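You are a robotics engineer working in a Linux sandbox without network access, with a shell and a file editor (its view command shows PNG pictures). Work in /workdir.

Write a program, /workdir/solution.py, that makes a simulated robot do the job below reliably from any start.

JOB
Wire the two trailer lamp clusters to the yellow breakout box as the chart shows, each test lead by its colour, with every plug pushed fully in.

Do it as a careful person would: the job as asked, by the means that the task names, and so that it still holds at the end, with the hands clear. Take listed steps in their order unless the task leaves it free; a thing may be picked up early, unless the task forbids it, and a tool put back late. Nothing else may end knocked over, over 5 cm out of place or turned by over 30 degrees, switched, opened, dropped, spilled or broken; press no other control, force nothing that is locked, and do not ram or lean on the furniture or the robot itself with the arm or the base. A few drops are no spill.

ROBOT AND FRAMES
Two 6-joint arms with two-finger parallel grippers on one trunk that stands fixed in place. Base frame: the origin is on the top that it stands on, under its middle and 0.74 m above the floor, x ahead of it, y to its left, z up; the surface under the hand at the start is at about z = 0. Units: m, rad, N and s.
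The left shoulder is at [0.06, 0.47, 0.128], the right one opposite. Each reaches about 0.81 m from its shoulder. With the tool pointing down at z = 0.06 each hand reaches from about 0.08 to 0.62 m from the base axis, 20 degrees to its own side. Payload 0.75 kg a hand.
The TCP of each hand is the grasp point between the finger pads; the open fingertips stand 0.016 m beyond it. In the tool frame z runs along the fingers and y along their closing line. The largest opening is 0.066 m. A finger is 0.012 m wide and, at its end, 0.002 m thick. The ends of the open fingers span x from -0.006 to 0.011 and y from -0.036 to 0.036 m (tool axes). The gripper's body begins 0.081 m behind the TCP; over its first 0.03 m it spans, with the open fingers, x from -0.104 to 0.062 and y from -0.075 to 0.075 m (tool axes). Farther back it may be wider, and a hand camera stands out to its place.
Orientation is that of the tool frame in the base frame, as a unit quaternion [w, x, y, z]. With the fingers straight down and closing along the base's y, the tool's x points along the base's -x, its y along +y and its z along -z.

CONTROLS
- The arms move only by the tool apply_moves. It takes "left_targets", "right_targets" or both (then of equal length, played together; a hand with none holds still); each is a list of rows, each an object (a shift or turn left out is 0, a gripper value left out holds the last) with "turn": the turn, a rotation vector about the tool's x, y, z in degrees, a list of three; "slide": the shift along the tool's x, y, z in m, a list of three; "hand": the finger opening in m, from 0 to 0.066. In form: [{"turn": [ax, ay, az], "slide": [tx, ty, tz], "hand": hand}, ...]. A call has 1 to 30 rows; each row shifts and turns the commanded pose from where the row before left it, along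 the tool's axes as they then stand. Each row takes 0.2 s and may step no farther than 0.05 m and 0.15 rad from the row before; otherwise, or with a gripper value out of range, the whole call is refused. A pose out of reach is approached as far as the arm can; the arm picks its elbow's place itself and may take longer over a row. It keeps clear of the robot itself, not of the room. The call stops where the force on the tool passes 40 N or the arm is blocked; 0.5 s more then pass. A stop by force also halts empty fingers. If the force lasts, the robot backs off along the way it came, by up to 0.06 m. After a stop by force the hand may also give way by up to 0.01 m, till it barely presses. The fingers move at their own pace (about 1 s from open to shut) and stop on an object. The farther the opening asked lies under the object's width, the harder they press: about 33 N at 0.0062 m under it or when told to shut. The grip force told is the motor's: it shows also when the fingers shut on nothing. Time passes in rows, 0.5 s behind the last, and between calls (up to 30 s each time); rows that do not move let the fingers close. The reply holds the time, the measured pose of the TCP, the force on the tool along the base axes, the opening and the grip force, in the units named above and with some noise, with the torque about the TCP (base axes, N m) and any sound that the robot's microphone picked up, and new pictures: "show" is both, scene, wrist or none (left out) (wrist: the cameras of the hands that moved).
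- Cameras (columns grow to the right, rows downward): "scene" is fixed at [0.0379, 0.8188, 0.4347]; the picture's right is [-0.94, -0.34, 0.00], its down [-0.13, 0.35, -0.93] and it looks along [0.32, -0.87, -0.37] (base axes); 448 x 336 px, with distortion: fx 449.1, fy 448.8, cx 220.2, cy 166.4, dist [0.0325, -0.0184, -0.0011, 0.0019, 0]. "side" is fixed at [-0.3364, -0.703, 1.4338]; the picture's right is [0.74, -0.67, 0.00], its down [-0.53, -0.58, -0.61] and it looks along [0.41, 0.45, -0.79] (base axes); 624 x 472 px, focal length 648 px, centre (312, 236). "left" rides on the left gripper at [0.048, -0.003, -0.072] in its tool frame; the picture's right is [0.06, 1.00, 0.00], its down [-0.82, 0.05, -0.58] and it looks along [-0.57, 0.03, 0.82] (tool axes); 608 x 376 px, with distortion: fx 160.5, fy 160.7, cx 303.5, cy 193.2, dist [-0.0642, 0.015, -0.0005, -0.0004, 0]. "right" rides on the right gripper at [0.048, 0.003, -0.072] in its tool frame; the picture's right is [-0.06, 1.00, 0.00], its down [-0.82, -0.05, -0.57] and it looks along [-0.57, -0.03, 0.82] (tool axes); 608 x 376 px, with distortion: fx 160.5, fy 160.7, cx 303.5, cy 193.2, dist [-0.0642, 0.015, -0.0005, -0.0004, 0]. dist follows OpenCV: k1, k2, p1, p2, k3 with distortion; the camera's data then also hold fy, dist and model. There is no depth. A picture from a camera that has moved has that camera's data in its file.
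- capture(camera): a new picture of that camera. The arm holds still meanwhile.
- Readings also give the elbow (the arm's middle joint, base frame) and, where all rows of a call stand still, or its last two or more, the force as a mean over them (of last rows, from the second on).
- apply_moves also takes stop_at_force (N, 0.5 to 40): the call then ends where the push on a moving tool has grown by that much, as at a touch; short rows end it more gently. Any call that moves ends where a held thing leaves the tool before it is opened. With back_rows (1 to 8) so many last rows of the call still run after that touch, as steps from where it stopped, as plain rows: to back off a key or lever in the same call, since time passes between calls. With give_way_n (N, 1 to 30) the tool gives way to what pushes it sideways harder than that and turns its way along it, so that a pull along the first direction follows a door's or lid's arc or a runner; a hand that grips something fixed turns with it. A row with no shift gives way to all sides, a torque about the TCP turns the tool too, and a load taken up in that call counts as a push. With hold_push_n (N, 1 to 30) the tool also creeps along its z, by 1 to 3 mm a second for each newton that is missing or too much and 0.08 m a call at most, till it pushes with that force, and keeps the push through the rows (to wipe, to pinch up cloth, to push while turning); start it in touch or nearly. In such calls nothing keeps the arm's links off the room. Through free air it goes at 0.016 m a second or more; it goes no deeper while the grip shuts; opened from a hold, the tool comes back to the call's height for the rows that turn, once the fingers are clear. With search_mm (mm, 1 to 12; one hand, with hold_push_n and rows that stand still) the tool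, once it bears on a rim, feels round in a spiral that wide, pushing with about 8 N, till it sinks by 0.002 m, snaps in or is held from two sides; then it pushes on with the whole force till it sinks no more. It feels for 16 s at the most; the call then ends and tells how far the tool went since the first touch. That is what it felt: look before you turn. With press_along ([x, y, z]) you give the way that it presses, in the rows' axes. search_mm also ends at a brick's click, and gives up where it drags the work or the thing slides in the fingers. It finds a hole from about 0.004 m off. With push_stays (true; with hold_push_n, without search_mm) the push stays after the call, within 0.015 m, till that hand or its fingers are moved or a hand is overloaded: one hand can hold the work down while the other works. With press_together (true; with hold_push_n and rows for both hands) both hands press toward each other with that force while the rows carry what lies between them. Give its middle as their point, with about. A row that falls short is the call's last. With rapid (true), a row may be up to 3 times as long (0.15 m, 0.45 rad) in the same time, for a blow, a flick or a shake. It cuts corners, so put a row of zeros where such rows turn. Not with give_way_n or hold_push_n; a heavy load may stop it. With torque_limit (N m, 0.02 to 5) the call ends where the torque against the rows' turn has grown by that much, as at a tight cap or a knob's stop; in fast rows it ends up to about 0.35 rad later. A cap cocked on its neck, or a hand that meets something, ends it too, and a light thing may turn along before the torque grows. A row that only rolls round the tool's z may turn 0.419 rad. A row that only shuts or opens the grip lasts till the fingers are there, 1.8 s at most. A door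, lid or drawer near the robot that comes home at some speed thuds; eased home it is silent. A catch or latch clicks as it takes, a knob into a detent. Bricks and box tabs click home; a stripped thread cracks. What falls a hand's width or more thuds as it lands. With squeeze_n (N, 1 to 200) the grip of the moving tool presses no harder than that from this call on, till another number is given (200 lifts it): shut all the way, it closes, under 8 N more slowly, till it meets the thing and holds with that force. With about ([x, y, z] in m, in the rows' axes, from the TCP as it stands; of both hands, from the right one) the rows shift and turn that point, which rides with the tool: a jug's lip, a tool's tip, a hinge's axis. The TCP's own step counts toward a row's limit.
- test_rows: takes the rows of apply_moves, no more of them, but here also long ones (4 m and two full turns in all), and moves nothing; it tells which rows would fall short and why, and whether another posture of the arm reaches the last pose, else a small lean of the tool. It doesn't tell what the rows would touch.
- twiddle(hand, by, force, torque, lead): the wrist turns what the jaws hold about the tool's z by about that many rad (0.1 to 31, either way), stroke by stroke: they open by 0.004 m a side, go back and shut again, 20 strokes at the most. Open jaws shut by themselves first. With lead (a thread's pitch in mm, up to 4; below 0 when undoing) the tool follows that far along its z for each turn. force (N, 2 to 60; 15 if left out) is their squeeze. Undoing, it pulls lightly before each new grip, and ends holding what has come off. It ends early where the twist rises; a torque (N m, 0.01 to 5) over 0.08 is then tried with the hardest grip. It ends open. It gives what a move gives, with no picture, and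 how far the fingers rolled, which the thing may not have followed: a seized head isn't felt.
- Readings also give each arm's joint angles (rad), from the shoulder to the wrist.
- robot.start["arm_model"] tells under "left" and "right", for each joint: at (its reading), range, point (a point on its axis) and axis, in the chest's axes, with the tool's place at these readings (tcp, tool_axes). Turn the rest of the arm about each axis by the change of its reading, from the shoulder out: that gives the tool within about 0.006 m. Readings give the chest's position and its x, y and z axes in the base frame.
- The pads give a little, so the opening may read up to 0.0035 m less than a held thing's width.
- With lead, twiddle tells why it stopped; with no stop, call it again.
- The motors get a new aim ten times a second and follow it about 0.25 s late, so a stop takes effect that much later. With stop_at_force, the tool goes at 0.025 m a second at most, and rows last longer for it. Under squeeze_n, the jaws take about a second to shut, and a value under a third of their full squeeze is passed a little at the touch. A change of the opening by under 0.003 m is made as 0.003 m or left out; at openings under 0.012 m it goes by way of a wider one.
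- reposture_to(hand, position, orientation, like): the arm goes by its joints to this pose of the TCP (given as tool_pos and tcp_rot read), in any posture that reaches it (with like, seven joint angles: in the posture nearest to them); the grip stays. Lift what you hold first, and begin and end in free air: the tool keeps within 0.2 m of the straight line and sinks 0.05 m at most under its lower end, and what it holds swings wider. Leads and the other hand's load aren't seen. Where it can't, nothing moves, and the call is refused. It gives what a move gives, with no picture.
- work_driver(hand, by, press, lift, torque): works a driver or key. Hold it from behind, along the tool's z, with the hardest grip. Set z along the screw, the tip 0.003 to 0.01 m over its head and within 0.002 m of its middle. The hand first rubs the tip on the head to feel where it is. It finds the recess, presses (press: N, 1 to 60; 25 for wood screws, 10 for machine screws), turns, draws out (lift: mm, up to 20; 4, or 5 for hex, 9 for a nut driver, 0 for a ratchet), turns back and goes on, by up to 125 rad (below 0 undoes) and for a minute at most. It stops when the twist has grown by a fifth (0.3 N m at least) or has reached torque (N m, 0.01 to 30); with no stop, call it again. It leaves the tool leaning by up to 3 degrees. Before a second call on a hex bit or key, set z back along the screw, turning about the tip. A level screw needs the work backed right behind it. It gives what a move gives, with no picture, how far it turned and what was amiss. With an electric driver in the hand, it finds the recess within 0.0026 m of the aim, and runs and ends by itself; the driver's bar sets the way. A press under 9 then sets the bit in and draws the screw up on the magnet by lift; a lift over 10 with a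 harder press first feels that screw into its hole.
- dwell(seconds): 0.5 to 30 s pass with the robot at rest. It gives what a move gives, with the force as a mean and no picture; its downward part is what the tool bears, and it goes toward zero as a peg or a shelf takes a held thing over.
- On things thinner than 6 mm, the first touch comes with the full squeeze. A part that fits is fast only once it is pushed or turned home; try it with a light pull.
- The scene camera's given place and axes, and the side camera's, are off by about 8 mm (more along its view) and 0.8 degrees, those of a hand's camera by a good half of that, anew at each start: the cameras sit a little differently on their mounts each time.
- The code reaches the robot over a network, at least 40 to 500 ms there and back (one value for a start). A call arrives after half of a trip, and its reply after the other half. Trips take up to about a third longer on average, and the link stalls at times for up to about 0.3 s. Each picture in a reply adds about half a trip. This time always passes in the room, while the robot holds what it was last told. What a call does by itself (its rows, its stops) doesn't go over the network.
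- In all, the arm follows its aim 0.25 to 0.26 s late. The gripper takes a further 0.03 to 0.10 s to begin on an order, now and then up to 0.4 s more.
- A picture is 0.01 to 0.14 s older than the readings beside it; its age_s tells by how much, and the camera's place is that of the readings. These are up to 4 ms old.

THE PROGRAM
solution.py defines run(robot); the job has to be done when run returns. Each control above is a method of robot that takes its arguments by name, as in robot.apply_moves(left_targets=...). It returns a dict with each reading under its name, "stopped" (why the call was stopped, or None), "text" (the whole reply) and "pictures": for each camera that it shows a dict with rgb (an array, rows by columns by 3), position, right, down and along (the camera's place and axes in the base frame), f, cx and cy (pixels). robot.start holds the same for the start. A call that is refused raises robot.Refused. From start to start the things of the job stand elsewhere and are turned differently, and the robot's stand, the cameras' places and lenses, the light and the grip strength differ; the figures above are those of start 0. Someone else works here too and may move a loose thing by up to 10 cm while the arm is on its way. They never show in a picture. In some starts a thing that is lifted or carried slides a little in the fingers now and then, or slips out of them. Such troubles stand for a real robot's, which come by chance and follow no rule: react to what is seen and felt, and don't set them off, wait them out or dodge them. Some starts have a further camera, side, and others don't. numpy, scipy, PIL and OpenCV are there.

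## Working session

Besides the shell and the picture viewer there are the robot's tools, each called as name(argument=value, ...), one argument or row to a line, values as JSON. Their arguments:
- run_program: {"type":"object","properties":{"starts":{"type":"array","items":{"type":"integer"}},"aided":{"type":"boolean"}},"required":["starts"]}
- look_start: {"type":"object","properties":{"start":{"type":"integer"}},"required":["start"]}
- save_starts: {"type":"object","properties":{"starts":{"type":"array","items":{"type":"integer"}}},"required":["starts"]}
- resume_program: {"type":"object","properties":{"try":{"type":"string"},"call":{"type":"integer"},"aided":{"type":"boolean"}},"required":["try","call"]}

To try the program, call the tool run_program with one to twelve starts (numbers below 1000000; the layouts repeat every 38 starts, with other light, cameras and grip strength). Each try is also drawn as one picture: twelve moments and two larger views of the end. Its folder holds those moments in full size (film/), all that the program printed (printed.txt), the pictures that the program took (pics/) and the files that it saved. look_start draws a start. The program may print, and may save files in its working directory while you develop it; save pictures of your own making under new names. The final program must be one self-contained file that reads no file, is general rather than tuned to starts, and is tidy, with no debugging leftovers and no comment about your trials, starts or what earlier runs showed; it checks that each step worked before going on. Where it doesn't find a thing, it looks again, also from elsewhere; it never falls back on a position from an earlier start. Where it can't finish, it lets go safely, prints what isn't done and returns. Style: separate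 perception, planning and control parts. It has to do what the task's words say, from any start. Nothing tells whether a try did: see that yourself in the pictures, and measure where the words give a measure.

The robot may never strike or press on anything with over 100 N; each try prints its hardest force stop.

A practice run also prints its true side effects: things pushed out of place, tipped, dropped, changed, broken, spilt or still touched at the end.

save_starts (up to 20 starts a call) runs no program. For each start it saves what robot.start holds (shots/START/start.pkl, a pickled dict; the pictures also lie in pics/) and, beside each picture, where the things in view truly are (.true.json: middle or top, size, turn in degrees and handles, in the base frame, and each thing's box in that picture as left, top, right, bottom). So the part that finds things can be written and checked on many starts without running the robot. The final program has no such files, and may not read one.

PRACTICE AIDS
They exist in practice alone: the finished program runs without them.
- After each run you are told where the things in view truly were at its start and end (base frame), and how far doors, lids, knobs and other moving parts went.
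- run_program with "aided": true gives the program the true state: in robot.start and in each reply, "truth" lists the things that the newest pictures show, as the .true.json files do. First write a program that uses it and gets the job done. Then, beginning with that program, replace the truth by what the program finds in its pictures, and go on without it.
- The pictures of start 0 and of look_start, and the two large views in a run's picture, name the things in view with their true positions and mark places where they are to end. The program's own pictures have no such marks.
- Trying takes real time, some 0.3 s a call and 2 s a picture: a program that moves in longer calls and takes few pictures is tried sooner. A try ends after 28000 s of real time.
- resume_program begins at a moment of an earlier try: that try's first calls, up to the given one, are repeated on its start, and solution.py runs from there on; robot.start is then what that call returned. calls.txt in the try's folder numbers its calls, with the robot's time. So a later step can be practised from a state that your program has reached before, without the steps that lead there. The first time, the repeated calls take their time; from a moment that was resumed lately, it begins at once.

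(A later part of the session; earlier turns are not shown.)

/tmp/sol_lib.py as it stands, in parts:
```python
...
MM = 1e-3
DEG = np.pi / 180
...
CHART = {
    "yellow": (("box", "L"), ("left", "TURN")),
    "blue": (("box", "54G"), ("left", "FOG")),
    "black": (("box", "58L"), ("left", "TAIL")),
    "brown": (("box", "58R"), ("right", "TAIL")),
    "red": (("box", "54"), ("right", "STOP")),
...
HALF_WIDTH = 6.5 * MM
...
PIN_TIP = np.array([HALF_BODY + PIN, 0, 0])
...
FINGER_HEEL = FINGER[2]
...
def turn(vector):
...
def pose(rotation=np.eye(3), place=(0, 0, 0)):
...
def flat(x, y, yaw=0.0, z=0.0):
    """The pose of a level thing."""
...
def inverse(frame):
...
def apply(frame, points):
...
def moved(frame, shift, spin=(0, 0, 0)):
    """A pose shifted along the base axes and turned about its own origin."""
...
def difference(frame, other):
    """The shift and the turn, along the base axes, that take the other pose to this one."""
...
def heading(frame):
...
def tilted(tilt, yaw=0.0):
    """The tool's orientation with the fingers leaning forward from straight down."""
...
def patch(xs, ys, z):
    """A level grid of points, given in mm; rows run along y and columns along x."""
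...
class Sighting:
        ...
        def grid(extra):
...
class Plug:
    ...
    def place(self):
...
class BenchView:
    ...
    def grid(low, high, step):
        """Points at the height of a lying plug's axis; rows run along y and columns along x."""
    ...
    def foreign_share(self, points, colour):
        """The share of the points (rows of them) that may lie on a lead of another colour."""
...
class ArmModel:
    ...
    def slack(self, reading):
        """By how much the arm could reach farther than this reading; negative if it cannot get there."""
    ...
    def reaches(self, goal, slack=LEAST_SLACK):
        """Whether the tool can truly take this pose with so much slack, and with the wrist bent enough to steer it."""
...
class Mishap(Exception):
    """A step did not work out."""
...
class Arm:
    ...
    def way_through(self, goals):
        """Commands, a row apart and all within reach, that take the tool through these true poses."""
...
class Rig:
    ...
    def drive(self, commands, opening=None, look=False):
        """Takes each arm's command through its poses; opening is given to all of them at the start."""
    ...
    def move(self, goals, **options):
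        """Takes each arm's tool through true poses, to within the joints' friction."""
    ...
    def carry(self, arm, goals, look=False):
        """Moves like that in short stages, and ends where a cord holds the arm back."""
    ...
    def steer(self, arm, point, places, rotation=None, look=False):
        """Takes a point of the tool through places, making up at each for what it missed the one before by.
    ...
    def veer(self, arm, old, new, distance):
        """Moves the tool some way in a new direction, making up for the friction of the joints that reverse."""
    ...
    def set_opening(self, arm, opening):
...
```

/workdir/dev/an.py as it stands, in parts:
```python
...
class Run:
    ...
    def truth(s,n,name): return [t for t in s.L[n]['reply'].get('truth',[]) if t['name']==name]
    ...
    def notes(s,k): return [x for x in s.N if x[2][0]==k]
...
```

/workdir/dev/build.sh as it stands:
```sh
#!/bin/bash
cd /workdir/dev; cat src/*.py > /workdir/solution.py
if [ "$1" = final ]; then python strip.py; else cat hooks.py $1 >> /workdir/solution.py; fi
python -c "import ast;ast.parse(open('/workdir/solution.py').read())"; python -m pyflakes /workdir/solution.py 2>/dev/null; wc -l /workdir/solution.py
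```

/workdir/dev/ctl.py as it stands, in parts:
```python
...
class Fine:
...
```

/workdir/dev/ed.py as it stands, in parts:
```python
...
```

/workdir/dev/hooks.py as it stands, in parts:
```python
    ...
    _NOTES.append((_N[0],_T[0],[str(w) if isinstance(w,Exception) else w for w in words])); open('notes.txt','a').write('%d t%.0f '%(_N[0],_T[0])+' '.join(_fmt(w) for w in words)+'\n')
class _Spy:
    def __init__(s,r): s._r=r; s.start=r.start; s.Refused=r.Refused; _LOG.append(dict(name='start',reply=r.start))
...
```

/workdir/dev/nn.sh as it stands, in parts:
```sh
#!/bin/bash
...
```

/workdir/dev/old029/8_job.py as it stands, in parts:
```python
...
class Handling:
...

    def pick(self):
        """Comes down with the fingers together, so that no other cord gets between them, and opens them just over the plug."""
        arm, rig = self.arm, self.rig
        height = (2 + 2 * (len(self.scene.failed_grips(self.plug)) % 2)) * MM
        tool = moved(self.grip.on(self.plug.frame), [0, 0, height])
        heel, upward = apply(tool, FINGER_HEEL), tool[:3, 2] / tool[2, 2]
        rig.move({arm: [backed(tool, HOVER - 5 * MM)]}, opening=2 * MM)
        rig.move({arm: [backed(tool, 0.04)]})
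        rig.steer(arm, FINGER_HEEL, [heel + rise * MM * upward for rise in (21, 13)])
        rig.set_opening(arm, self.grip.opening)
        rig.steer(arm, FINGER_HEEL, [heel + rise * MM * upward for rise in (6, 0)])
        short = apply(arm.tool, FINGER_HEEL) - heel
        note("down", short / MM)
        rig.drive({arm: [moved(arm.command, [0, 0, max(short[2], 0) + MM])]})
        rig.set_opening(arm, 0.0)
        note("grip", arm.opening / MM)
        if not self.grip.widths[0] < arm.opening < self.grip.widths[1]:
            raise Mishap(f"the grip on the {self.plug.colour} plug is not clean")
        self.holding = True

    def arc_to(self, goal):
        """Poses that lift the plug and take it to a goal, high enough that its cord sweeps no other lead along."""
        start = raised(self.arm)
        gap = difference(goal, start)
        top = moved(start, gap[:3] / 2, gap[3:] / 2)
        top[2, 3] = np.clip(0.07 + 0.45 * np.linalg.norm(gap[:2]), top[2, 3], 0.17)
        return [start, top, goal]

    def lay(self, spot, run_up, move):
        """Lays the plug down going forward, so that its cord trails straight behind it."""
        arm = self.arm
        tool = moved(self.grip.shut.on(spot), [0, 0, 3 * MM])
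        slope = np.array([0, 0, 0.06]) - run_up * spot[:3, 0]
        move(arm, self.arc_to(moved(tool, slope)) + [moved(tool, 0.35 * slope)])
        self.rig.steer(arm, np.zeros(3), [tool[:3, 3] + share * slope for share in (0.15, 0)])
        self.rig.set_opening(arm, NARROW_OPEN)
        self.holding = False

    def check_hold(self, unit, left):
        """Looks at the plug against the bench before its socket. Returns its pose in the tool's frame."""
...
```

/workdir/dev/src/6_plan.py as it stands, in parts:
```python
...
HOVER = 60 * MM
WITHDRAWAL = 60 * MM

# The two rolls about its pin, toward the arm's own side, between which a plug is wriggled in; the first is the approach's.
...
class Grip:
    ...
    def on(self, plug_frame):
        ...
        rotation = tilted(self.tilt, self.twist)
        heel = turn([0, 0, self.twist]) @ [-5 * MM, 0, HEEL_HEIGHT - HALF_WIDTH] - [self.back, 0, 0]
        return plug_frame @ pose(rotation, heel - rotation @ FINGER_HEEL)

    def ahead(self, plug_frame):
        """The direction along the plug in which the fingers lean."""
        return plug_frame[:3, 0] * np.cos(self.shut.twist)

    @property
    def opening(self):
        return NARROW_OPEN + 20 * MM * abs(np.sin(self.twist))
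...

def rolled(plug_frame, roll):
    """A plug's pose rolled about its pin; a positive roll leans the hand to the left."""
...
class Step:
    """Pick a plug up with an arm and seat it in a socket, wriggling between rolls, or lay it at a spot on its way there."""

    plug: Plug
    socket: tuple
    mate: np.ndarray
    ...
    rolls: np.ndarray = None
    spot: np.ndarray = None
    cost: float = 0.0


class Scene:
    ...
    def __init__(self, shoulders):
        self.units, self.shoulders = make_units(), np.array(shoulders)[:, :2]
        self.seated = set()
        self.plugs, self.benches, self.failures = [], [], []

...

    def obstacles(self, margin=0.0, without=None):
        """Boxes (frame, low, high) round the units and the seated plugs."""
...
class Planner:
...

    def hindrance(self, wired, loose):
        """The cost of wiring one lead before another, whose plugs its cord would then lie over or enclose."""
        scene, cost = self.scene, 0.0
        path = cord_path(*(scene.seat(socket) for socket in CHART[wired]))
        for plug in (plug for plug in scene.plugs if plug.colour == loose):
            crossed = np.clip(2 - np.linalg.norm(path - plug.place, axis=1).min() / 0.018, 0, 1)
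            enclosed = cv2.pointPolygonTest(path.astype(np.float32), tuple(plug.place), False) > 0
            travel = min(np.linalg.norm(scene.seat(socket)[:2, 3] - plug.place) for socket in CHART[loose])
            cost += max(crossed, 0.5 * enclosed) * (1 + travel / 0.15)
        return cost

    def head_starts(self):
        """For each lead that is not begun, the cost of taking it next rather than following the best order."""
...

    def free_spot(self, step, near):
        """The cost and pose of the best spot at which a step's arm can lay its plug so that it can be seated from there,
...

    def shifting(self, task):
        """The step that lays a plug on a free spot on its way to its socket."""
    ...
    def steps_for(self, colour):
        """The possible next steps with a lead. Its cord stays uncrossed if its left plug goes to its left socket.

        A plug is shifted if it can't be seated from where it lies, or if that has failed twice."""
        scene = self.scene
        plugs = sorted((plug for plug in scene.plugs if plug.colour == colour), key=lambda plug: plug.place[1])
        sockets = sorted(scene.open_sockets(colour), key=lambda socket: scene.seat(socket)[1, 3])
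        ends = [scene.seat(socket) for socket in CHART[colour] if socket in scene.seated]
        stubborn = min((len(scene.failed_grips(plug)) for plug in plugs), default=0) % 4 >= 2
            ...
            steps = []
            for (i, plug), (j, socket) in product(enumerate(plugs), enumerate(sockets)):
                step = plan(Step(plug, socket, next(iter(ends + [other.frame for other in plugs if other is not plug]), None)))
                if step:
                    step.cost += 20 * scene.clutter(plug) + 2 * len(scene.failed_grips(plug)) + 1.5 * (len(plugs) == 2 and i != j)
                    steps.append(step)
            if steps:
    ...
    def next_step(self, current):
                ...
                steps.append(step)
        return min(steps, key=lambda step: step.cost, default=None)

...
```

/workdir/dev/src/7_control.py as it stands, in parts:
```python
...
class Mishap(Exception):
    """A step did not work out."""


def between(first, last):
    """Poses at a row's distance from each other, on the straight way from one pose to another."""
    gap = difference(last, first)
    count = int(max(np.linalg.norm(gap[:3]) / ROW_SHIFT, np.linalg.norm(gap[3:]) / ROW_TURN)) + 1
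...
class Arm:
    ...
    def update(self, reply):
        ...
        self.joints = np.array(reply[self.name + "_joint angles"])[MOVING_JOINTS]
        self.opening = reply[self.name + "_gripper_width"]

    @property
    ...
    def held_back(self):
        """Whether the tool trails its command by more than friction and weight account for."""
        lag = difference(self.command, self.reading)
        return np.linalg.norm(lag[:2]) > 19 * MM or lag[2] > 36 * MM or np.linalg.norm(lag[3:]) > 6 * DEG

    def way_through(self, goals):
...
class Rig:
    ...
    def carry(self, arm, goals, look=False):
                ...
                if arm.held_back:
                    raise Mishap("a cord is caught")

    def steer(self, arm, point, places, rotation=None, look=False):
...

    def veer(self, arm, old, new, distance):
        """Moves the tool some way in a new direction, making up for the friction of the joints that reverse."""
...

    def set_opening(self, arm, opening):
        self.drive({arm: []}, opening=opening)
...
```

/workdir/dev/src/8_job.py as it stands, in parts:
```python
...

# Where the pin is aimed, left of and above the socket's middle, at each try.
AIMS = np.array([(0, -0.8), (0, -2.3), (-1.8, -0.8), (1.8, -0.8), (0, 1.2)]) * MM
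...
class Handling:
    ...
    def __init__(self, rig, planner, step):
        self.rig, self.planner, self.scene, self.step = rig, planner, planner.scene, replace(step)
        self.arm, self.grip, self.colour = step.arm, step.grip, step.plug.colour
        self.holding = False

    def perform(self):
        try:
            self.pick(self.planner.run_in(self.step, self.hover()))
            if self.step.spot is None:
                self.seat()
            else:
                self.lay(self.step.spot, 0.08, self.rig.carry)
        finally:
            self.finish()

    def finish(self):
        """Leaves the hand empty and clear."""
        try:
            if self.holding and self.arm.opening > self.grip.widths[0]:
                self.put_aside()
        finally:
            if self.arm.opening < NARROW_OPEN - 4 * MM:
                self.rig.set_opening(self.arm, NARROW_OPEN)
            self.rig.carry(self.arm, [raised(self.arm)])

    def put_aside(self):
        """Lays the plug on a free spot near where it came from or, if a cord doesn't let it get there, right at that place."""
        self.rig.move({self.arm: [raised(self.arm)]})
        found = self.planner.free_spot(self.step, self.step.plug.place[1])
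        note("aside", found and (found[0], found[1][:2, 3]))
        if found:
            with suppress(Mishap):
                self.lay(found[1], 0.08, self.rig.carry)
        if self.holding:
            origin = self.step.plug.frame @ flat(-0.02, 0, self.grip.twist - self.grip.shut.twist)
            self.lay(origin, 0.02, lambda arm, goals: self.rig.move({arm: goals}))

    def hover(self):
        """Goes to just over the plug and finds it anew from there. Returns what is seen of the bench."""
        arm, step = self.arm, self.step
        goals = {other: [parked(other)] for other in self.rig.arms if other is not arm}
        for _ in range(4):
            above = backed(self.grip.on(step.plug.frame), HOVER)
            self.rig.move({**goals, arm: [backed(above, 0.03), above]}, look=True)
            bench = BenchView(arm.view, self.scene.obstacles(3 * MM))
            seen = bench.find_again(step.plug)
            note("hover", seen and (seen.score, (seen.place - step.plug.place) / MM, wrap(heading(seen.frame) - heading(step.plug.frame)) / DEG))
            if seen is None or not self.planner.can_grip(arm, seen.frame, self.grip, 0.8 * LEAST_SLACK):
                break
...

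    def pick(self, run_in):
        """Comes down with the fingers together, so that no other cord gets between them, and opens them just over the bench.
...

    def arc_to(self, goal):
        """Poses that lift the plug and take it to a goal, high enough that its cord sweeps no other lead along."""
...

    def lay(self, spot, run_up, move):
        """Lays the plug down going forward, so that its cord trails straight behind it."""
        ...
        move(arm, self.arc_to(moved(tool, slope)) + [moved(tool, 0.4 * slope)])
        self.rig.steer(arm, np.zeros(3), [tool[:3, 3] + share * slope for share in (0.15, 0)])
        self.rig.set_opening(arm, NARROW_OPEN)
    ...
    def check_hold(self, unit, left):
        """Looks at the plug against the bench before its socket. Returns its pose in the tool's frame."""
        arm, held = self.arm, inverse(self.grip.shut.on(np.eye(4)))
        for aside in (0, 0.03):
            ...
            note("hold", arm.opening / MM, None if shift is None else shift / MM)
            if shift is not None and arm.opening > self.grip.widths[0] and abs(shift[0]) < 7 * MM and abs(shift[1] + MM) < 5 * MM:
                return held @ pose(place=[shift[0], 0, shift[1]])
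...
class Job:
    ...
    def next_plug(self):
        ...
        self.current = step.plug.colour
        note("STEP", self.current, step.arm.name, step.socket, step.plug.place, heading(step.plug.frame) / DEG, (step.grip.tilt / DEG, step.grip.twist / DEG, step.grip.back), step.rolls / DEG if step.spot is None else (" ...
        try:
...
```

```bash
cd /workdir/dev; mkdir -p old033; cp src/* old033/; cat > /tmp/e.py <<'E'
from ed import *
# ---- planning
sub('6_plan','''WITHDRAWAL = 60 * MM
''','''
# How far the pin of a dangling lead hangs below the TCP, and the heights at which it is clear of the bench and just lies on it.
HANGING = 0.458
ALOFT, PAID_OUT = HANGING + 0.07, HANGING - 0.12
''')
sub('6_plan','''        heel = turn([0, 0, self.twist]) @ [-5 * MM, 0, HEEL_HEIGHT - HALF_WIDTH] - [self.back, 0, 0]
        return plug_frame @ pose(rotation, heel - rotation @ FINGER_HEEL)

    def ahead(self, plug_frame):
        """The direction along the plug in which the fingers lean."""
        return plug_frame[:3, 0] * np.cos(self.shut.twist)
''','''        heel = turn([0, 0, self.twist]) @ [-5 * MM, 0, HEEL_HEIGHT - HALF_WIDTH] - [self.back, 0, 0.05 * self.back]
        return plug_frame @ pose(rotation, heel - rotation @ FINGER_HEEL)
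''')
span('6_plan','''    @property
    def widths(self):''','''    @property
    def shut(self):''','')
sub('6_plan','''def rolled(plug_frame, roll):''','''def aloft(arm, place, height=ALOFT):
    """A pose with the fingers level, high over a place, that the arm reaches; or None."""
    goals = (pose(tilted(90 * DEG, yaw * DEG * arm.side), [*place, height]) for yaw in (-15, -30, -45))
    return next((goal for goal in goals if arm.model.reaches(goal, 2 * LEAST_SLACK)), None)


def rolled(plug_frame, roll):''')
sub('6_plan','''    """Pick a plug up with an arm and seat it in a socket, wriggling between rolls, or lay it at a spot on its way there."""
''','''    """Pick a plug up with an arm and seat it in a socket, wriggling between rolls, or lay it at a spot on its way there.

    The mate is the pose of the lead's other plug. If the lead is to be lifted clear first, it is where that plug is to land."""
''')
sub('6_plan','''    spot: np.ndarray = None
    cost''','''    spot: np.ndarray = None
    lift_clear: bool = False
    cost''')
sub('6_plan','''        self.seated = set()
        self.plugs, self.benches''','''        self.seated, self.topmost = set(), None
        self.plugs, self.benches''')
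sub('6_plan','''    def obstacles(self, margin''','''    def may_be_buried(self, colour):
        """Whether a lead is still loose and may lie under others."""
        return colour != self.topmost and len(self.open_sockets(colour)) == 2

    def obstacles(self, margin''')
span('6_plan','''    def hindrance(self, wired, loose):''','''    def head_starts(self):''','''    def hindrance(self, wired, loose):
        """The cost of wiring one lead before another, whose plugs its cord would then lie over or enclose."""
        path = cord_path(*(self.scene.seat(socket) for socket in CHART[wired]))
        costs = []
        for plug in (plug for plug in self.scene.plugs if plug.colour == loose):
            crossed = np.clip(2 - np.linalg.norm(path - plug.place, axis=1).min() / 0.018, 0, 1)
            enclosed = cv2.pointPolygonTest(path.astype(np.float32), tuple(plug.place), False) > 0
            costs.append(max(crossed, 0.5 * enclosed))
        return 3 * min(costs, default=0) + 0.5 * sum(costs)

''')
span('6_plan','''    def free_spot(self, step, near):''','''    def shifting(self, task):''','''    def seaters(self, socket):
        """The arms and grips with which a plug that lies straight can be seated in a socket."""
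        return [(arm, grip) for arm in self.arms for grip in SEATING_GRIPS[:2] if self.rolls_for(arm, socket, grip) is not None]

    @staticmethod
    def handy(spot, seaters):
        """Whether a plug can be seated from a spot, even if its cord turns it somewhat."""
        turned = [spot @ flat(0, 0, change) for change in (-30 * DEG, 30 * DEG)]
        return any(all(arm.model.reaches(grip.on(frame)) for frame in turned) for arm, grip in seaters)

    def free_spot(self, step, near):
        """The cost and pose of the best handy spot at which a step's arm can lay its plug, or None."""
        seaters = self.seaters(step.socket)
        yaw = np.sign(heading(step.plug.frame)) * 80 * DEG if step.grip.shut.twist else 0.0
        for cost, spot in self.spots(step, yaw, near):
            elsewhere = np.linalg.norm(spot[:2, 3] - step.plug.place) > 0.03 or step.lift_clear
            if elsewhere and self.can_grip(step.arm, spot, step.grip.shut, 25 * MM) and self.handy(spot, seaters):
                return cost, spot
        return None

    def with_landing(self, step):
        """The step, such that it first lifts the lead clear and lands the other plug on the best free spot."""
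        socket = next(socket for socket in CHART[step.plug.colour] if socket != step.socket)
        tail = Step(step.plug, socket, self.scene.seat(step.socket) if step.spot is None else step.spot)
        seaters, best = self.seaters(socket), replace(step, cost=np.inf)
        for cost, spot in self.spots(tail, 0.0, self.scene.seat(socket)[1, 3]):
            if step.cost + cost >= best.cost:
                break
            if aloft(step.arm, apply(spot, PIN_TIP)[:2]) is not None:
                cost += step.cost + 1.5 * (not self.handy(spot, seaters))
                best = min(best, replace(step, mate=spot, lift_clear=True, cost=cost), key=lambda step: step.cost)
        return best

''')
sub('6_plan','''                step = plan(Step(plug, socket, next(iter(ends + [other.frame for other in plugs if other is not plug]), None)))
                if step:
                    step.cost += 20 * scene.clutter(plug) + 2 * len(scene.failed_grips(plug)) + 1.5 * (len(plugs) == 2 and i != j)
''','''                mates = [] if scene.may_be_buried(colour) else ends + [other.frame for other in plugs if other is not plug]
                step = plan(Step(plug, socket, next(iter(mates), None)))
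                if step:
                    step.cost += 20 * scene.clutter(plug) + 2 * len(scene.failed_grips(plug))
''')
sub('6_plan','''        """The possible next steps with a lead. Its cord stays uncrossed if its left plug goes to its left socket.

        A plug is shifted if it can't be seated from where it lies, or if that has failed twice."""
        scene = self.scene
        plugs = sorted((plug for plug in scene.plugs if plug.colour == colour), key=lambda plug: plug.place[1])
        sockets = sorted(scene.open_sockets(colour), key=lambda socket: scene.seat(socket)[1, 3])
''','''        """The possible next steps with a lead. A plug is shifted if it can't be seated from where it lies, or if that has failed twice."""
        scene = self.scene
        plugs = [plug for plug in scene.plugs if plug.colour == colour]
''')
sub('6_plan','''            for (i, plug), (j, socket) in product(enumerate(plugs), enumerate(sockets)):''','''            for plug, socket in product(plugs, scene.open_sockets(colour)):''')
s=open('src/6_plan.py').read(); i=s.index('''        return min(steps, key=lambda step: step.cost, default=None)''')
s=s[:i]+'''        best = min(steps, key=lambda step: step.cost, default=None)
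        if best and self.scene.may_be_buried(best.plug.colour):
            rivals = [step for step in steps if step.plug.colour == best.plug.colour and step.cost < best.cost + 2]
            best = min(map(self.with_landing, rivals), key=lambda step: step.cost)
        return best

    def clear_grip(self, step, bench):
        """A step's grip or, if another cord is in the fingers' way as seen from just over the plug, one on the cord behind it."""
        plug = step.plug

        def cost(grip):
            tool = grip.on(plug.frame)
            level = flat(*apply(tool, FINGER_HEEL)[:2], heading(plug.frame) + grip.twist)
            footprint = apply(level, patch(range(-3, 14), range(-12, 13), 0))
            shaft = np.vstack([footprint + z * MM * tool[:3, 2] / tool[2, 2] for z in range(3, 31, 3)])
            return bench.foreign_share(shaft, plug.colour) + 0.05 * (grip.back > step.grip.back) + 0.6 * grip.back

        grips = [replace(step.grip, back=back * MM) for back in (18, 26, 32)]
        grips = [step.grip] + [grip for grip in grips if self.can_grip(step.arm, plug.frame, grip, 0.8 * LEAST_SLACK)]
        note("shaft", [cost(grip) for grip in grips])
        return min(grips, key=cost)


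'''
open('src/6_plan.py','w').write(s)
# ---- control
sub('7_control','''    """A step did not work out."""
''','''    """A step did not work out."""


class Snag(Mishap):
    """A cord holds the arm back."""
''')
sub('7_control','''        self.opening = reply[self.name + "_gripper_width"]
''','''        self.opening, self.force = reply[self.name + "_gripper_width"], reply[self.name + "_force"]
''')
sub('7_control','''        """Whether the tool trails its command by more than friction and weight account for."""
        lag = difference(self.command, self.reading)
        return np.linalg.norm(lag[:2]) > 19 * MM or lag[2] > 36 * MM or np.linalg.norm(lag[3:]) > 6 * DEG
''','''        """Whether the tool trails its command, or is pulled at, by more than friction and weight account for."""
        lag, friction = difference(self.command, self.reading), 20 + 18 * np.exp(-max(self.model.slack(self.reading), 0) / 0.075)
        trails = np.linalg.norm(lag[:2]) > (19 + 25 * max(self.reading[2, 3] - 0.15, 0)) * MM or lag[2] > 36 * MM
        return trails or np.linalg.norm(lag[3:]) > 6 * DEG or np.linalg.norm(self.force) > friction
''')
sub('7_control','''                    raise Mishap("a cord is caught")
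''','''                    note("snag", difference(arm.command, arm.reading) / MM, arm.force, arm.reading[:3, 3])
                    raise Snag("a cord is caught")

    def glide(self, arm, goal):
        """Moves so gently that a dangling lead hardly swings."""
        shift, spin = difference(arm.way_through([goal])[-1], arm.command).reshape(2, 3)
        shares = (1 - np.cos(np.linspace(0, np.pi, 20)[1:])) / 2
        self.drive({arm: [moved(arm.command, share * shift, share * spin) for share in shares]})
''')
span('7_control','''    def veer(self, arm, old, new, distance):''','''    def set_opening(''','')
# ---- job
span('8_job','''    def perform(self):''','''    def hover(self):''','''    def perform(self):
        """A plug that could only be taken by its cord, or did not get to its goal, is laid down again."""
        snagged = False
        try:
            self.step.grip = self.planner.clear_grip(self.step, self.hover())
            self.pick()
            if self.step.lift_clear:
                self.lift_clear()
            if self.step.spot is not None:
                self.lay(self.step.spot, self.rig.carry)
            elif not self.step.grip.back:
                self.seat()
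        except Snag:
            snagged = True
            raise
        finally:
            self.finish(snagged)

    def finish(self, snagged):
        """Leaves the hand empty and clear."""
        try:
            if self.holding and self.arm.opening > CORD_WIDTHS[0]:
                self.put_down(snagged)
        finally:
            if self.arm.opening < NARROW_OPEN - 4 * MM:
                self.rig.set_opening(self.arm, NARROW_OPEN)
            self.rig.carry(self.arm, [raised(self.arm)])

    def put_down(self, snagged):
        """Lays the plug on a free spot near where it came from or, if a cord doesn't let it get there, right at that place."""
        step = self.step
        found = None if snagged else self.planner.free_spot(step, step.plug.place[1])
        note("aside", found and (found[0], found[1][:2, 3]))
        if found:
            with suppress(Mishap):
                self.lay(found[1], self.rig.carry)
        if self.holding:
            origin = step.plug.frame @ flat(-0.01, 0, step.grip.twist - step.grip.shut.twist)
            self.lay(origin, lambda arm, goals: self.rig.move({arm: goals}), run_up=0.02)

''')
span('8_job','''    def pick(self, run_in):''','''    def arc_to(self, goal):''','''    def pick(self):
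        """Comes down with the fingers together, so that no other cord gets between them, and opens them just over the bench."""
        arm, rig, plug, grip = self.arm, self.rig, self.step.plug, self.step.grip
        tool = moved(grip.on(plug.frame), [0, 0, 0 if grip.back else len(self.scene.failed_grips(plug)) % 2 * 2 * MM])
        heel, upward = apply(tool, FINGER_HEEL), tool[:3, 2] / tool[2, 2]
        rig.move({arm: [backed(tool, HOVER - 5 * MM)]}, opening=2 * MM)
        rig.move({arm: [backed(tool, 0.043)]})
        rig.steer(arm, FINGER_HEEL, [heel + rise * MM * upward for rise in (22, 14)])
        rig.set_opening(arm, grip.opening)
        rig.steer(arm, FINGER_HEEL, [heel + rise * MM * upward for rise in (6, 0)])
        short = apply(arm.tool, FINGER_HEEL) - heel
        note("down", grip.back / MM, short / MM)
        rig.drive({arm: [moved(arm.command, [0, 0, max(short[2], 0) + MM])]})
        rig.set_opening(arm, 0.0)
        note("grip", arm.opening / MM)
        if CORD_WIDTHS[0] < arm.opening < CORD_WIDTHS[1]:
            self.step.grip = replace(grip, back=grip.back or 20 * MM)
        elif not BODY_WIDTHS[0] < arm.opening < BODY_WIDTHS[1]:
            raise Mishap(f"the grip on the {self.colour} plug is not clean")
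        self.holding = True

    def lift_clear(self):
        """Draws the lead straight up, out from under the cords that lie on it, and lands its other plug pin first.

        Carried off sideways, it would hook those cords."""
        arm, rig, landing = self.arm, self.rig, self.step.mate
        start, pin = raised(arm), apply(landing, PIN_TIP + [10 * MM, 0, 0])[:2]
        over_landing = aloft(arm, pin)
        over_start = aloft(arm, start[:2, 3])
        rig.carry(arm, [start, moved(start, [0, 0, 0.08]), over_landing if over_start is None else over_start])
        note("aloft", arm.tool[:3, 3], difference(arm.command, arm.reading) / MM, arm.force)
        rig.glide(arm, over_landing)
        rig.glide(arm, moved(over_landing, [0, 0, HANGING - ALOFT]))
        note("touch", arm.tool[:3, 3], landing[:2, 3])
        rig.glide(arm, moved(over_landing, [PAID_OUT - HANGING, 0, PAID_OUT - ALOFT]))
        note("landed", arm.tool[:3, 3])
        self.scene.topmost = self.colour

''')
span('8_job','''    def lay(self, spot, run_up, move):''','''        self.rig.steer(arm, np.zeros(3)''','''    def lay(self, spot, move, run_up=0.08):
        """Lays the plug down going forward, so that its cord trails straight behind it; backward if it hangs by its cord."""
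        arm, grip = self.arm, self.step.grip
        tool = moved(grip.shut.on(spot), [0, 0, 2 * MM])
        slope = np.array([0, 0, 0.06]) - (-0.015 if grip.back > 20 * MM else run_up) * spot[:3, 0]
        move(arm, self.arc_to(moved(tool, slope)) + [moved(tool, 0.4 * slope)])
''')
sub('8_job','''        self.arm, self.grip, self.colour = step.arm, step.grip, step.plug.colour
        self.holding = False
''','''        self.arm, self.colour, self.holding = step.arm, step.plug.colour, False
''')
sub('8_job','''backed(self.grip.on(step.plug.frame), HOVER)''','''backed(step.grip.on(step.plug.frame), HOVER)''')
sub('8_job','''seen.frame, self.grip, 0.8''','''seen.frame, step.grip, 0.8''')
sub('8_job','''inverse(self.grip.shut.on(np.eye(4)))''','''inverse(self.step.grip.shut.on(np.eye(4)))''')
sub('8_job','''arm.opening > self.grip.widths[0] and''','''arm.opening > BODY_WIDTHS[0] and''')
sub('8_job','''# Where the pin is aimed,''','''# The openings between which the fingers stop on a plug's body alone, and on its strain relief or cord.
BODY_WIDTHS, CORD_WIDTHS = (10 * MM, 13.3 * MM), (1.8 * MM, 7 * MM)

# Where the pin is aimed,''')
sub('8_job','''step.cost, self.scene.clutter(step.plug))''','''step.cost, self.scene.clutter(step.plug), step.lift_clear and step.mate[:2, 3])''')
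E
PYTHONPATH=. python /tmp/e.py; grep -n "self.grip\|run_in\|widths\|WITHDRAWAL\|veer" src/*; cat s9.py; cat lib.py; cat x5.py | head -30
```

```text
import lib,time; from common import *
import an; from an import *
src=open('src/8_job.py').read(); import sol; exec(src,sol.__dict__)
for name,ns in eval(sys.argv[1]):
  R=an.Run(name)
  for n in ns:
    t=time.time(); sc=R.scene(n); found=[]
    for k in (n-1,n):
      for h in('left','right'):
        b=an.BenchView(R.view(k,h),sc.obstacles(3*MM)); sc.benches.append(b); found+=[p for c in CHART for p in b.plugs(c)]
    sc.take_in(found); t1=time.time(); P=an.Planner(sc,list(R.A.values())); hs=P.head_starts()
    print(name,n,{k:round(v,1) for k,v in hs.items()}); s=P.next_step(None); t2=time.time()
    print(s.plug.colour,s.plug.place*100,s.arm.name,s.socket,'%.1f'%s.cost); f=P.free_spot(s,s.plug.place[1]); print(f[0],f[1][:2,3]*100)
    print(t1-t,t2-t1,time.time()-t2)
import glob,types,sys
def build(parts='12345'):
    src=''.join(open(f).read() for f in sorted(glob.glob('/workdir/dev/src/*.py')) if f.split('/')[-1][0] in parts)
    m=types.ModuleType('sol'); sys.modules['sol']=m; open('/tmp/sol_lib.py','w').write(src); exec(compile(src,'/tmp/sol_lib.py','exec'),m.__dict__); return m
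def tr(col,near=None):
    ts=[t for t in _LOG[-1]['reply'].get('truth',[]) if t['name']==col+' plug' and t['centre'][2]>0.02]
    if near is not None: ts=sorted(ts,key=lambda t:abs(t['centre'][1]-near))[:1]
    return ' '.join('%d,%d,%d/%d/%d'%(*np.round(np.array(t['centre'])*1e3),t['yaw'],t['tilt']) for t in ts)
def run(robot):
    robot=_Spy(robot); job=restore(robot,'029_start2',542); rig=job.rig; l,r=rig.arms
    L,N=_pk.load(open('/workdir/runs/029_start2/log2.pkl','rb'))
    held=inverse(Grip(30*DEG,0,0).on(np.eye(4)))@pose(place=[-3.46*MM,0,0.99*MM]); frame=job.scene.units['box'].frame
    push=Push(rig,l,apply(held,PIN_TIP),frame[:3,0]); out=[]
    try:
        for i,f in enumerate([3,3]+[3]*10+[5]*20+[7]*20+[9]*20):
            push.press(f,(i%2)*24*DEG if i>1 else 0)
            if i%4==0 or 'snap' in rig.heard: print(i,f,'%.1f'%(push.advance/MM),tr('brown'),'|',tr('black',0.14),tr('yellow',0.1),_LOG[-1]['reply']['left_force'])
            if 'snap' in rig.heard or push.advance>0.025: print('end',rig.heard); break
    except Mishap as m: print(m)
    _pk.dump((_LOG,_NOTES),open('log2.pkl','wb'))
```

```bash
cd /workdir/dev; python - <<'E'
s=open('hooks.py').read()
s=s.replace("class _Spy:","    if words[0] in('aloft','touch','landed') and _SHOTS: _JOB[0].rig.robot.capture(camera='scene')\n_SHOTS=True\nclass _Spy:",1)
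open('hooks.py','w').write(s)
s=open('s9.py').read()
s=s.replace("'%.1f'%s.cost); f=P.free_spot(s,s.plug.place[1]); print(f[0],f[1][:2,3]*100)","'%.1f'%s.cost,s.lift_clear,s.mate[:2,3]*100,s.spot)").replace("    print(t1-t,t2-t1,time.time()-t2)","    print('%.1f'%(t2-t1))")
open('s9.py','w').write(s)
E
python s9.py "(('033_start22',(16,)),('033_start26',(16,403)),('033_start34',(16,)),('033_start2',(16,)),('033_start28',(16,)))"; ./build.sh
```

```text
033_start22 16 {'yellow': np.float64(2.0), 'blue': np.float64(2.5), 'black': np.float64(2.1), 'brown': np.float64(0.0), 'red': np.float64(3.5), 'green': np.float64(1.5)}
brown [33.5 12.8] right ('right', 'TAIL') 0.6 True [ 32.2 -10.8] None
3.0
033_start26 16 {'yellow': np.float64(0.0), 'blue': np.float64(0.2), 'black': np.float64(2.2), 'brown': np.float64(0.0), 'red': np.float64(4.4), 'green': np.float64(1.5)}
yellow [37.   7.8] left ('box', 'L') 0.8 True [34.8 11.1] None
2.3
033_start26 403 {'blue': np.float64(0.0), 'red': np.float64(4.2), 'green': np.float64(2.0)}
blue [ 35.  -12.2] left ('left', 'FOG') 1.5 True [33.2  3.1] None
1.6
033_start34 16 {'yellow': np.float64(0.0), 'blue': np.float64(0.2), 'black': np.float64(2.2), 'brown': np.float64(2.3), 'red': np.float64(2.2), 'green': np.float64(4.2)}
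yellow [39.2  8.5] left ('left', 'TURN') 0.0 True [33.5  4.9] None
2.6
033_start2 16 {'yellow': np.float64(2.0), 'blue': np.float64(1.7), 'black': np.float64(2.1), 'brown': np.float64(0.0), 'red': np.float64(1.8), 'green': np.float64(2.1)}
brown [32.1 18.6] right ('right', 'TAIL') 1.6 True [ 29.1 -22.9] None
2.3
033_start28 16 {'yellow': np.float64(1.1), 'blue': np.float64(1.0), 'black': np.float64(2.2), 'brown': np.float64(0.0), 'red': np.float64(4.0), 'green': np.float64(1.5)}
brown [39.6  9.5] right ('box', '58R') 0.9 True [ 27.  -25.9] None
3.1
1860 /workdir/solution.py
```

run_program(
  starts=[2,22,26,34],
  aided=true,
)

```text
start 2: the program ran to its end; ended at 1157 s after 803 calls; force stops 0; side effects: none; picture: runs/034_start2/film.png
truly, at the start (base frame, m): yellow test lead middle [0.221, 0.095, 0.003]; yellow plug middle [0.339, 0.119, 0.007], turned -88.0 degrees; yellow plug middle [0.341, 0.07, 0.007], turned -90.0 degrees; blue test lead middle [0.262, -0.089, 0.003]; blue plug middle [0.38, -0.063, 0.007], turned -89.0 degrees; blue plug middle [0.381, -0.113, 0.007], turned -89.0 degrees; black test lead middle [0.281, 0.248, 0.003]; black plug middle [0.36, 0.34, 0.007], turned -52.0 degrees; black plug middle [0.39, 0.3, 0.007], turned -52.0 degrees; brown test lead middle [0.215, 0.144, 0.003]; brown plug middle [0.31, 0.221, 0.007], turned -61.0 degrees; brown plug middle [0.329, 0.181, 0.007], turned -65.0 degrees; red test lead middle [0.217, -0.172, 0.003]; red plug middle [0.337, -0.158, 0.007], turned -95.0 degrees; red plug middle [0.333, -0.208, 0.007], turned -95.0 degrees; green test lead middle [0.253, -0.01, 0.003]
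truly, at the end (base frame, m): yellow test lead middle [0.335, 0.216, 0.021]; yellow plug middle [0.429, 0.106, 0.036], turned 89.0 degrees; yellow plug middle [0.452, 0.312, 0.036], turned 92.0 degrees; blue test lead middle [0.331, 0.158, 0.015]; blue plug middle [0.455, 0.22, 0.036], turned -88.0 degrees; blue plug middle [0.429, 0.072, 0.036], turned -92.0 degrees; black test lead middle [0.329, 0.212, 0.015]; black plug middle [0.454, 0.266, 0.036], turned -88.0 degrees; black plug middle [0.43, 0.14, 0.036], turned -90.0 degrees; brown test lead middle [0.32, -0.099, 0.015]; brown plug middle [0.429, -0.03, 0.036], turned -90.0 degrees; brown plug middle [0.437, -0.155, 0.036], turned -90.0 degrees; red test lead middle [0.323, -0.057, 0.022]; red plug middle [0.429, 0.038, 0.036], turned -90.0 degrees; red plug middle [0.437, -0.109, 0.036], turned -90.0 degrees; green test lead middle [0.331, -0.092, 0.02]
Trying anew: the brown plug is not held well.
seated 12 steps 13 pushes 12 mishaps 1 calls 803 t 1157.4 cpu 136

start 22: the program crashed; ended at 737 s after 430 calls; force stops 0; side effects: none; picture: runs/034_start22/film.png
truly, at the start (base frame, m): yellow test lead middle [0.281, 0.072, 0.004]; yellow plug middle [0.4, 0.069, 0.007], turned -102.0 degrees; yellow plug middle [0.392, 0.019, 0.007], turned -102.0 degrees; blue test lead middle [0.25, -0.176, 0.003]; blue plug middle [0.364, -0.136, 0.007], turned -82.0 degrees; blue plug middle [0.371, -0.185, 0.007], turned -82.0 degrees; black test lead middle [0.19, 0.254, 0.003]; black plug middle [0.311, 0.263, 0.007], turned -97.0 degrees; black plug middle [0.304, 0.214, 0.007], turned -97.0 degrees; brown test lead middle [0.221, 0.136, 0.003]; brown plug middle [0.341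, 0.175, 0.007], turned -81.0 degrees; brown plug middle [0.334, 0.127, 0.007], turned -81.0 degrees; red test lead middle [0.247, -0.348, 0.003]; red plug middle [0.324, -0.256, 0.007], turned -50.0 degrees; red plug middle [0.356, -0.294, 0.007], turned -51.0 degrees; green test lead middle [0.248, -0.033, 0.003]
truly, at the end (base frame, m): yellow test lead middle [0.334, 0.157, 0.02]; yellow plug middle [0.437, 0.051, 0.036], turned 90.0 degrees; yellow plug middle [0.443, 0.259, 0.036], turned 93.0 degrees; blue test lead middle [0.244, -0.129, 0.007]; blue plug middle [0.332, -0.166, 0.007], turned 32.0 degrees; blue plug middle [0.347, -0.15, 0.009], turned 46.0 degrees; black test lead middle [0.336, 0.153, 0.026]; black plug middle [0.437, 0.085, 0.036], turned -91.0 degrees; black plug middle [0.445, 0.213, 0.036], turned 93.0 degrees; brown test lead middle [0.335, -0.157, 0.015]; brown plug middle [0.437, -0.085, 0.036], turned -90.0 degrees; brown plug middle [0.459, -0.21, 0.036], turned -93.0 degrees; red test lead middle [0.247, -0.348, 0.003]; red plug middle [0.324, -0.256, 0.007], turned -50.0 degrees; red plug middle [0.356, -0.294, 0.007], turned -51.0 degrees; green test lead middle [0.248, -0.041, 0.003]
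seated 6 steps 7 pushes 7 mishaps 0 calls 430 t 737.3 cpu 84
Traceback (most recent call last):
  File "solution.py", line 1848, in run
    try: _run(_Spy(robot))
         ~~~~^^^^^^^^^^^^^
  File "solution.py", line 1812, in run
    Job(robot).work()
    ~~~~~~~~~~~~~~~^^
  File "solution.py", line 1802, in work
    self.wire()
    ~~~~~~~~~^^
  File "solution.py", line 1793, in wire
    idle = 0 if self.next_plug() else idle + 1
                ~~~~~~~~~~~~~~^^
  File "solution.py", line 1778, in next_plug
    Handling(self.rig, self.planner, step).perform()
    ~~~~~~~~~~~~~~~~~~~~~~~~~~~~~~~~~~~~~~~~~~~~~~^^
  File "solution.py", line 1543, in perform
    self.lift_clear()
    ~~~~~~~~~~~~~~~^^
  File "solution.py", line 1624, in lift_clear
    rig.glide(arm, over_landing)
    ~~~~~~~~~^^^^^^^^^^^^^^^^^^^
  File "solution.py", line 1289, in glide
    shift, spin = difference(arm.way_through([goal])[-1], arm.command).reshape(2, 3)
                             ~~~~~~~~~~~~~~~^^^^^^^^
  File "solution.py", line 1208, in way_through
    last = self.model.within_reach(self.model.reading_for(goal, self.joints))
                                   ~~~~~~~~~~~~~~~~~~~~~~^^^^^^^^^^^^^^^^^^^
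  File "solution.py", line 799, in reading_for
    solved = self.solve(reading, joints)
  File "solution.py", line 748, in solve
    gap = difference(goal, tool)
  File "solution.py", line 78, in difference
    return np.r_[frame[:3, 3] - other[:3, 3], Rotation.from_matrix(frame[:3, :3] @ other[:3, :3].T).as_rotvec()]
                 ~~~~~^^^^^^^
TypeError: 'NoneType' object is not subscriptable

start 26: the program ran to its end; ended at 1525 s after 876 calls; force stops 0; side effects: none; picture: runs/034_start26/film.png
truly, at the start (base frame, m): yellow test lead middle [0.249, 0.068, 0.003]; yellow plug middle [0.37, 0.072, 0.007], turned -100.0 degrees; yellow plug middle [0.361, 0.023, 0.007], turned -100.0 degrees; blue test lead middle [0.227, -0.151, 0.003]; blue plug middle [0.346, -0.127, 0.007], turned -91.0 degrees; blue plug middle [0.345, -0.177, 0.007], turned -92.0 degrees; black test lead middle [0.275, 0.259, 0.003]; black plug middle [0.382, 0.314, 0.007], turned -74.0 degrees; black plug middle [0.396, 0.266, 0.007], turned -74.0 degrees; brown test lead middle [0.259, 0.145, 0.003]; brown plug middle [0.368, 0.198, 0.007], turned -75.0 degrees; brown plug middle [0.38, 0.15, 0.007], turned -75.0 degrees; red test lead middle [0.245, -0.211, 0.004]; red plug middle [0.359, -0.255, 0.007], turned -114.0 degrees; red plug middle [0.332, -0.294, 0.007], turned -125.0 degrees; green test lead middle [0.234, -0.042, 0.003]
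truly, at the end (base frame, m): yellow test lead middle [0.329, 0.149, 0.023]; yellow plug middle [0.433, 0.056, 0.036], turned -92.0 degrees; yellow plug middle [0.437, 0.251, 0.036], turned 89.0 degrees; blue test lead middle [0.321, 0.102, 0.019]; blue plug middle [0.437, 0.159, 0.036], turned -90.0 degrees; blue plug middle [0.432, 0.022, 0.036], turned -92.0 degrees; black test lead middle [0.321, 0.156, 0.021]; black plug middle [0.438, 0.205, 0.036], turned -90.0 degrees; black plug middle [0.435, 0.09, 0.036], turned -92.0 degrees; brown test lead middle [0.319, -0.141, 0.016]; brown plug middle [0.429, -0.08, 0.036], turned -92.0 degrees; brown plug middle [0.437, -0.205, 0.036], turned -90.0 degrees; red test lead middle [0.322, -0.091, 0.017]; red plug middle [0.432, -0.013, 0.036], turned -90.0 degrees; red plug middle [0.438, -0.159, 0.036], turned -90.0 degrees; green test lead middle [0.328, -0.151, 0.015]
Trying anew: the blue plug is not held well.
seated 12 steps 14 pushes 13 mishaps 1 calls 876 t 1525.3 cpu 132

start 34: the program crashed; ended at 307 s after 209 calls; force stops 0; side effects: none; picture: runs/034_start34/film.png
truly, at the start (base frame, m): yellow test lead middle [0.274, 0.06, 0.003]; yellow plug middle [0.392, 0.086, 0.007], turned -89.0 degrees; yellow plug middle [0.393, 0.036, 0.007], turned -89.0 degrees; blue test lead middle [0.202, -0.172, 0.003]; blue plug middle [0.307, -0.111, 0.007], turned -71.0 degrees; blue plug middle [0.323, -0.158, 0.007], turned -71.0 degrees; black test lead middle [0.174, 0.256, 0.003]; black plug middle [0.294, 0.259, 0.007], turned -100.0 degrees; black plug middle [0.286, 0.21, 0.007], turned -102.0 degrees; brown test lead middle [0.263, 0.214, 0.003]; brown plug middle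 [0.383, 0.202, 0.007], turned -107.0 degrees; brown plug middle [0.368, 0.154, 0.007], turned -107.0 degrees; red test lead middle [0.232, -0.261, 0.003]; red plug middle [0.344, -0.215, 0.007], turned -80.0 degrees; red plug middle [0.353, -0.264, 0.007], turned -80.0 degrees; green test lead middle [0.285, -0.108, 0.003]
truly, at the end (base frame, m): yellow test lead middle [0.33, 0.154, 0.017]; yellow plug middle [0.436, 0.251, 0.036], turned -90.0 degrees; yellow plug middle [0.437, 0.052, 0.036], turned -92.0 degrees; blue test lead middle [0.188, -0.157, 0.005]; blue plug middle [0.245, -0.192, 0.007], turned -143.0 degrees; blue plug middle [0.333, -0.16, 0.007], turned -89.0 degrees; black test lead middle [0.174, 0.256, 0.003]; black plug middle [0.294, 0.259, 0.007], turned -100.0 degrees; black plug middle [0.286, 0.21, 0.007], turned -102.0 degrees; brown test lead middle [0.263, 0.214, 0.003]; brown plug middle [0.383, 0.202, 0.007], turned -107.0 degrees; brown plug middle [0.368, 0.154, 0.007], turned -107.0 degrees; red test lead middle [0.232, -0.261, 0.003]; red plug middle [0.344, -0.215, 0.007], turned -80.0 degrees; red plug middle [0.353, -0.264, 0.007], turned -80.0 degrees; green test lead middle [0.285, -0.112, 0.003]
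seated 2 steps 3 pushes 3 mishaps 0 calls 209 t 306.7 cpu 61
Traceback (most recent call last):
  File "solution.py", line 1848, in run
    try: _run(_Spy(robot))
         ~~~~^^^^^^^^^^^^^
  File "solution.py", line 1812, in run
    Job(robot).work()
    ~~~~~~~~~~~~~~~^^
  File "solution.py", line 1802, in work
    self.wire()
    ~~~~~~~~~^^
  File "solution.py", line 1793, in wire
    idle = 0 if self.next_plug() else idle + 1
                ~~~~~~~~~~~~~~^^
  File "solution.py", line 1778, in next_plug
    Handling(self.rig, self.planner, step).perform()
    ~~~~~~~~~~~~~~~~~~~~~~~~~~~~~~~~~~~~~~~~~~~~~~^^
  File "solution.py", line 1543, in perform
    self.lift_clear()
    ~~~~~~~~~~~~~~~^^
  File "solution.py", line 1624, in lift_clear
    rig.glide(arm, over_landing)
    ~~~~~~~~~^^^^^^^^^^^^^^^^^^^
  File "solution.py", line 1289, in glide
    shift, spin = difference(arm.way_through([goal])[-1], arm.command).reshape(2, 3)
                             ~~~~~~~~~~~~~~~^^^^^^^^
  File "solution.py", line 1208, in way_through
    last = self.model.within_reach(self.model.reading_for(goal, self.joints))
                                   ~~~~~~~~~~~~~~~~~~~~~~^^^^^^^^^^^^^^^^^^^
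  File "solution.py", line 799, in reading_for
    solved = self.solve(reading, joints)
  File "solution.py", line 748, in solve
    gap = difference(goal, tool)
  File "solution.py", line 78, in difference
    return np.r_[frame[:3, 3] - other[:3, 3], Rotation.from_matrix(frame[:3, :3] @ other[:3, :3].T).as_rotvec()]
                 ~~~~~^^^^^^^
TypeError: 'NoneType' object is not subscriptable
```

```bash
cd /workdir/dev; cat > b19.py <<'E'
from b2 import *
import glob
for d in sorted(glob.glob('/workdir/runs/%s_start*'%sys.argv[1])):
    R=Run(d.split('/')[-1]); st=R.notes('STEP')
    for i,(n,t,w) in enumerate(st):
        if w[-1] is False: continue
        end=st[i+1][0] if i+1<len(st) else 1e9
        N={x[2][0]:(x[0],x[2][1:]) for x in reversed(R.N) if n<=x[0]<end}
        if 'landed' not in N: continue
        s=''
        for k in ('touch','landed'):
            ts=sorted(R.truth(N[k][0]+1,w[1]+' plug'),key=lambda t:t['centre'][2])
            if ts and ts[0]['centre'][2]<0.1: s+=' %s %s y%.0f t%.0f'%(k[0],(np.array(ts[0]['centre'])-[*w[-1],0])*1e3,ts[0]['yaw'],ts[0]['tilt'])
        nx=[x for x in R.notes('plugs') if x[0]>n]
        if nx: s+=' next '+str([(int(p[1]-w[-1][0]*100),int(p[2]-w[-1][1]*100),p[3]) for p in nx[0][2][2] if p[0]==w[1][:3]])
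        print(d[-2:],n,w[1][:3],w[2][0],'lag',N['aloft'][1][1][:3],s)
E
python b19.py 034; for s in 2 26 34; do ./nn.sh 034_start$s 0 9999 "MISHAP|STOPPED|HEARD|aside|refind|MISS|snag|down [123]|hold .*None"; done; ./nn.sh 034_start34 130 220 "STEP|plugs" 250
```

```text
t2 16 bro r lag [  0.7 -11.9  16.4]  t [ 29.2 -21.3  26. ] y93 t5 l [  3.2 -37.3   9. ] y-8 t77 next [(0, -4, 5)]
t2 168 bla l lag [-3.5  3.2 10.9]  t [ 14.1 -11.   26. ] y78 t2 l [-10.9  -9.    7. ] y81 t86 next [(-1, 1, -36)]
t2 288 yel l lag [-1.3  7.3 19.9]  t [-11.2 -20.1  26. ] y161 t11 l [-30.2  -4.1   7. ] y-131 t90 next [(-2, 1, -57)]
t2 423 blu l lag [-2.8 11.8 28.1]  t [26.4 -8.6 26. ] y78 t7 l [  3.4 -10.6   7. ] y89 t89 next [(0, 1, -33)]
t2 568 gre r lag [ -3.6 -11.7  29.4]  next [(0, 0, 53)]
t2 696 red r lag [-2.9 -7.2 15.4]  t [41.3 -7.1 24. ] y127 t22 l [21.3 -8.1  7. ] y107 t90 next [(1, -3, 19)]
22 16 bro r lag [-6.4 -6.3 17.6]  t [ 44.7 -10.8  26. ] y103 t12 l [ 22.7 -12.8   7. ] y91 t87 next [(3, 0, 13)]
22 140 bla l lag [-1.7  0.8  9.3]  t [18.1 -7.5 26. ] y77 t3 l [-6.9 -2.5  8. ] y78 t84 next [(0, 0, 58)]
22 274 yel l lag [ 1.2 12.4 27.1]  t [ -8.6 -18.2  25. ] y163 t12 l [-31.6  -6.2   7. ] y-118 t90 next [(-1, 1, -51)]
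26 16 yel l lag [ 0.6  9.4 15.5]  t [ 27.2 -15.7  26. ] y76 t5 l [ 27.2 -14.7  26. ] y76 t5 next [(2, -1, 15)]
26 95 blu l lag [-4.6 13.1 23. ]  t [23.  20.8 24. ] y78 t21 l [ 3.  22.8  7. ] y97 t87 next [(0, 4, 9)]
26 264 gre r lag [  4.  -10.4  20.7]  next [(2, -2, 37)]
26 389 bro l lag [ 2.9  7.4 14.4]  t [ 52.1 -15.7  46. ] y59 t25 l [ -4.9 -36.7  10. ] y70 t86 next [(0, -3, -27)]
26 544 bla l lag [-0.9  3.1 10.5]  t [ 30.4 -13.7  26. ] y77 t7 l [ 7.4 -8.7  8. ] y78 t83 next [(0, 1, -5)]
26 736 red r lag [-1.4 -7.1 13.4]  t [22. -7. 25.] y116 t14 l [ 1. -7.  7.] y98 t90 next [(0, -3, 23)]
34 16 yel l lag [-2.6 10.9 17.8]  t [ 2.2  2.8 26. ] y77 t1 l [-23.8   2.8   7. ] y90 t87 next [(-1, 2, -43)]
108 aside (1.04,(0.307,-0.0087))
118 MISHAP the brown plug is not held well
188 aside (0.222,(0.332,0.0412))
197 MISHAP the blue plug is not held well
472 down 18 (-0.0147,0.43,-0.202)
474 aside (0.193,(0.332,-0.0293))
645 push 3.9 MISS
117 push -0.0 MISS
191 aside (0.0329,(0.336,-0.161))
165 plugs 2 ((blu,31,-11,19,0.844),(blu,32,-16,18,0.824),(bla,30,26,-11,0.792),(bla,28,21,-12,0.676),(bro,37,15,-15,0.832),(bro,38,20,-17,0.82),(red,35,-26,10,0.761),(red,34,-22,10,0.761),(gre,40,-6,10,0.833),(gre,41,-11,10,0.83))
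165 STEP blue right (box,54G) (0.322,-0.16) 18 (30,0,0) (-0,-24) 0.696 0 (0.306,0.0594)
```

```bash
cd /workdir/dev; cat > b20.py <<'E'
from b2 import *
o=[]
for name,idx in eval(sys.argv[1]):
    R=Run(name)
    for i in idx:
        for k in('aloft','touch','landed'):
            n=R.notes(k)[i][0]+1; o.append(tag(cv2.imdecode(R.L[n]['pics']['scene'],1)[30:,:].copy(),f'{name[-2:]} {n} {k}'))
save('a',grid(o,3))
E
python b20.py "[('034_start2',[0]),('034_start26',[2])]"
```

```text
(no output)
```

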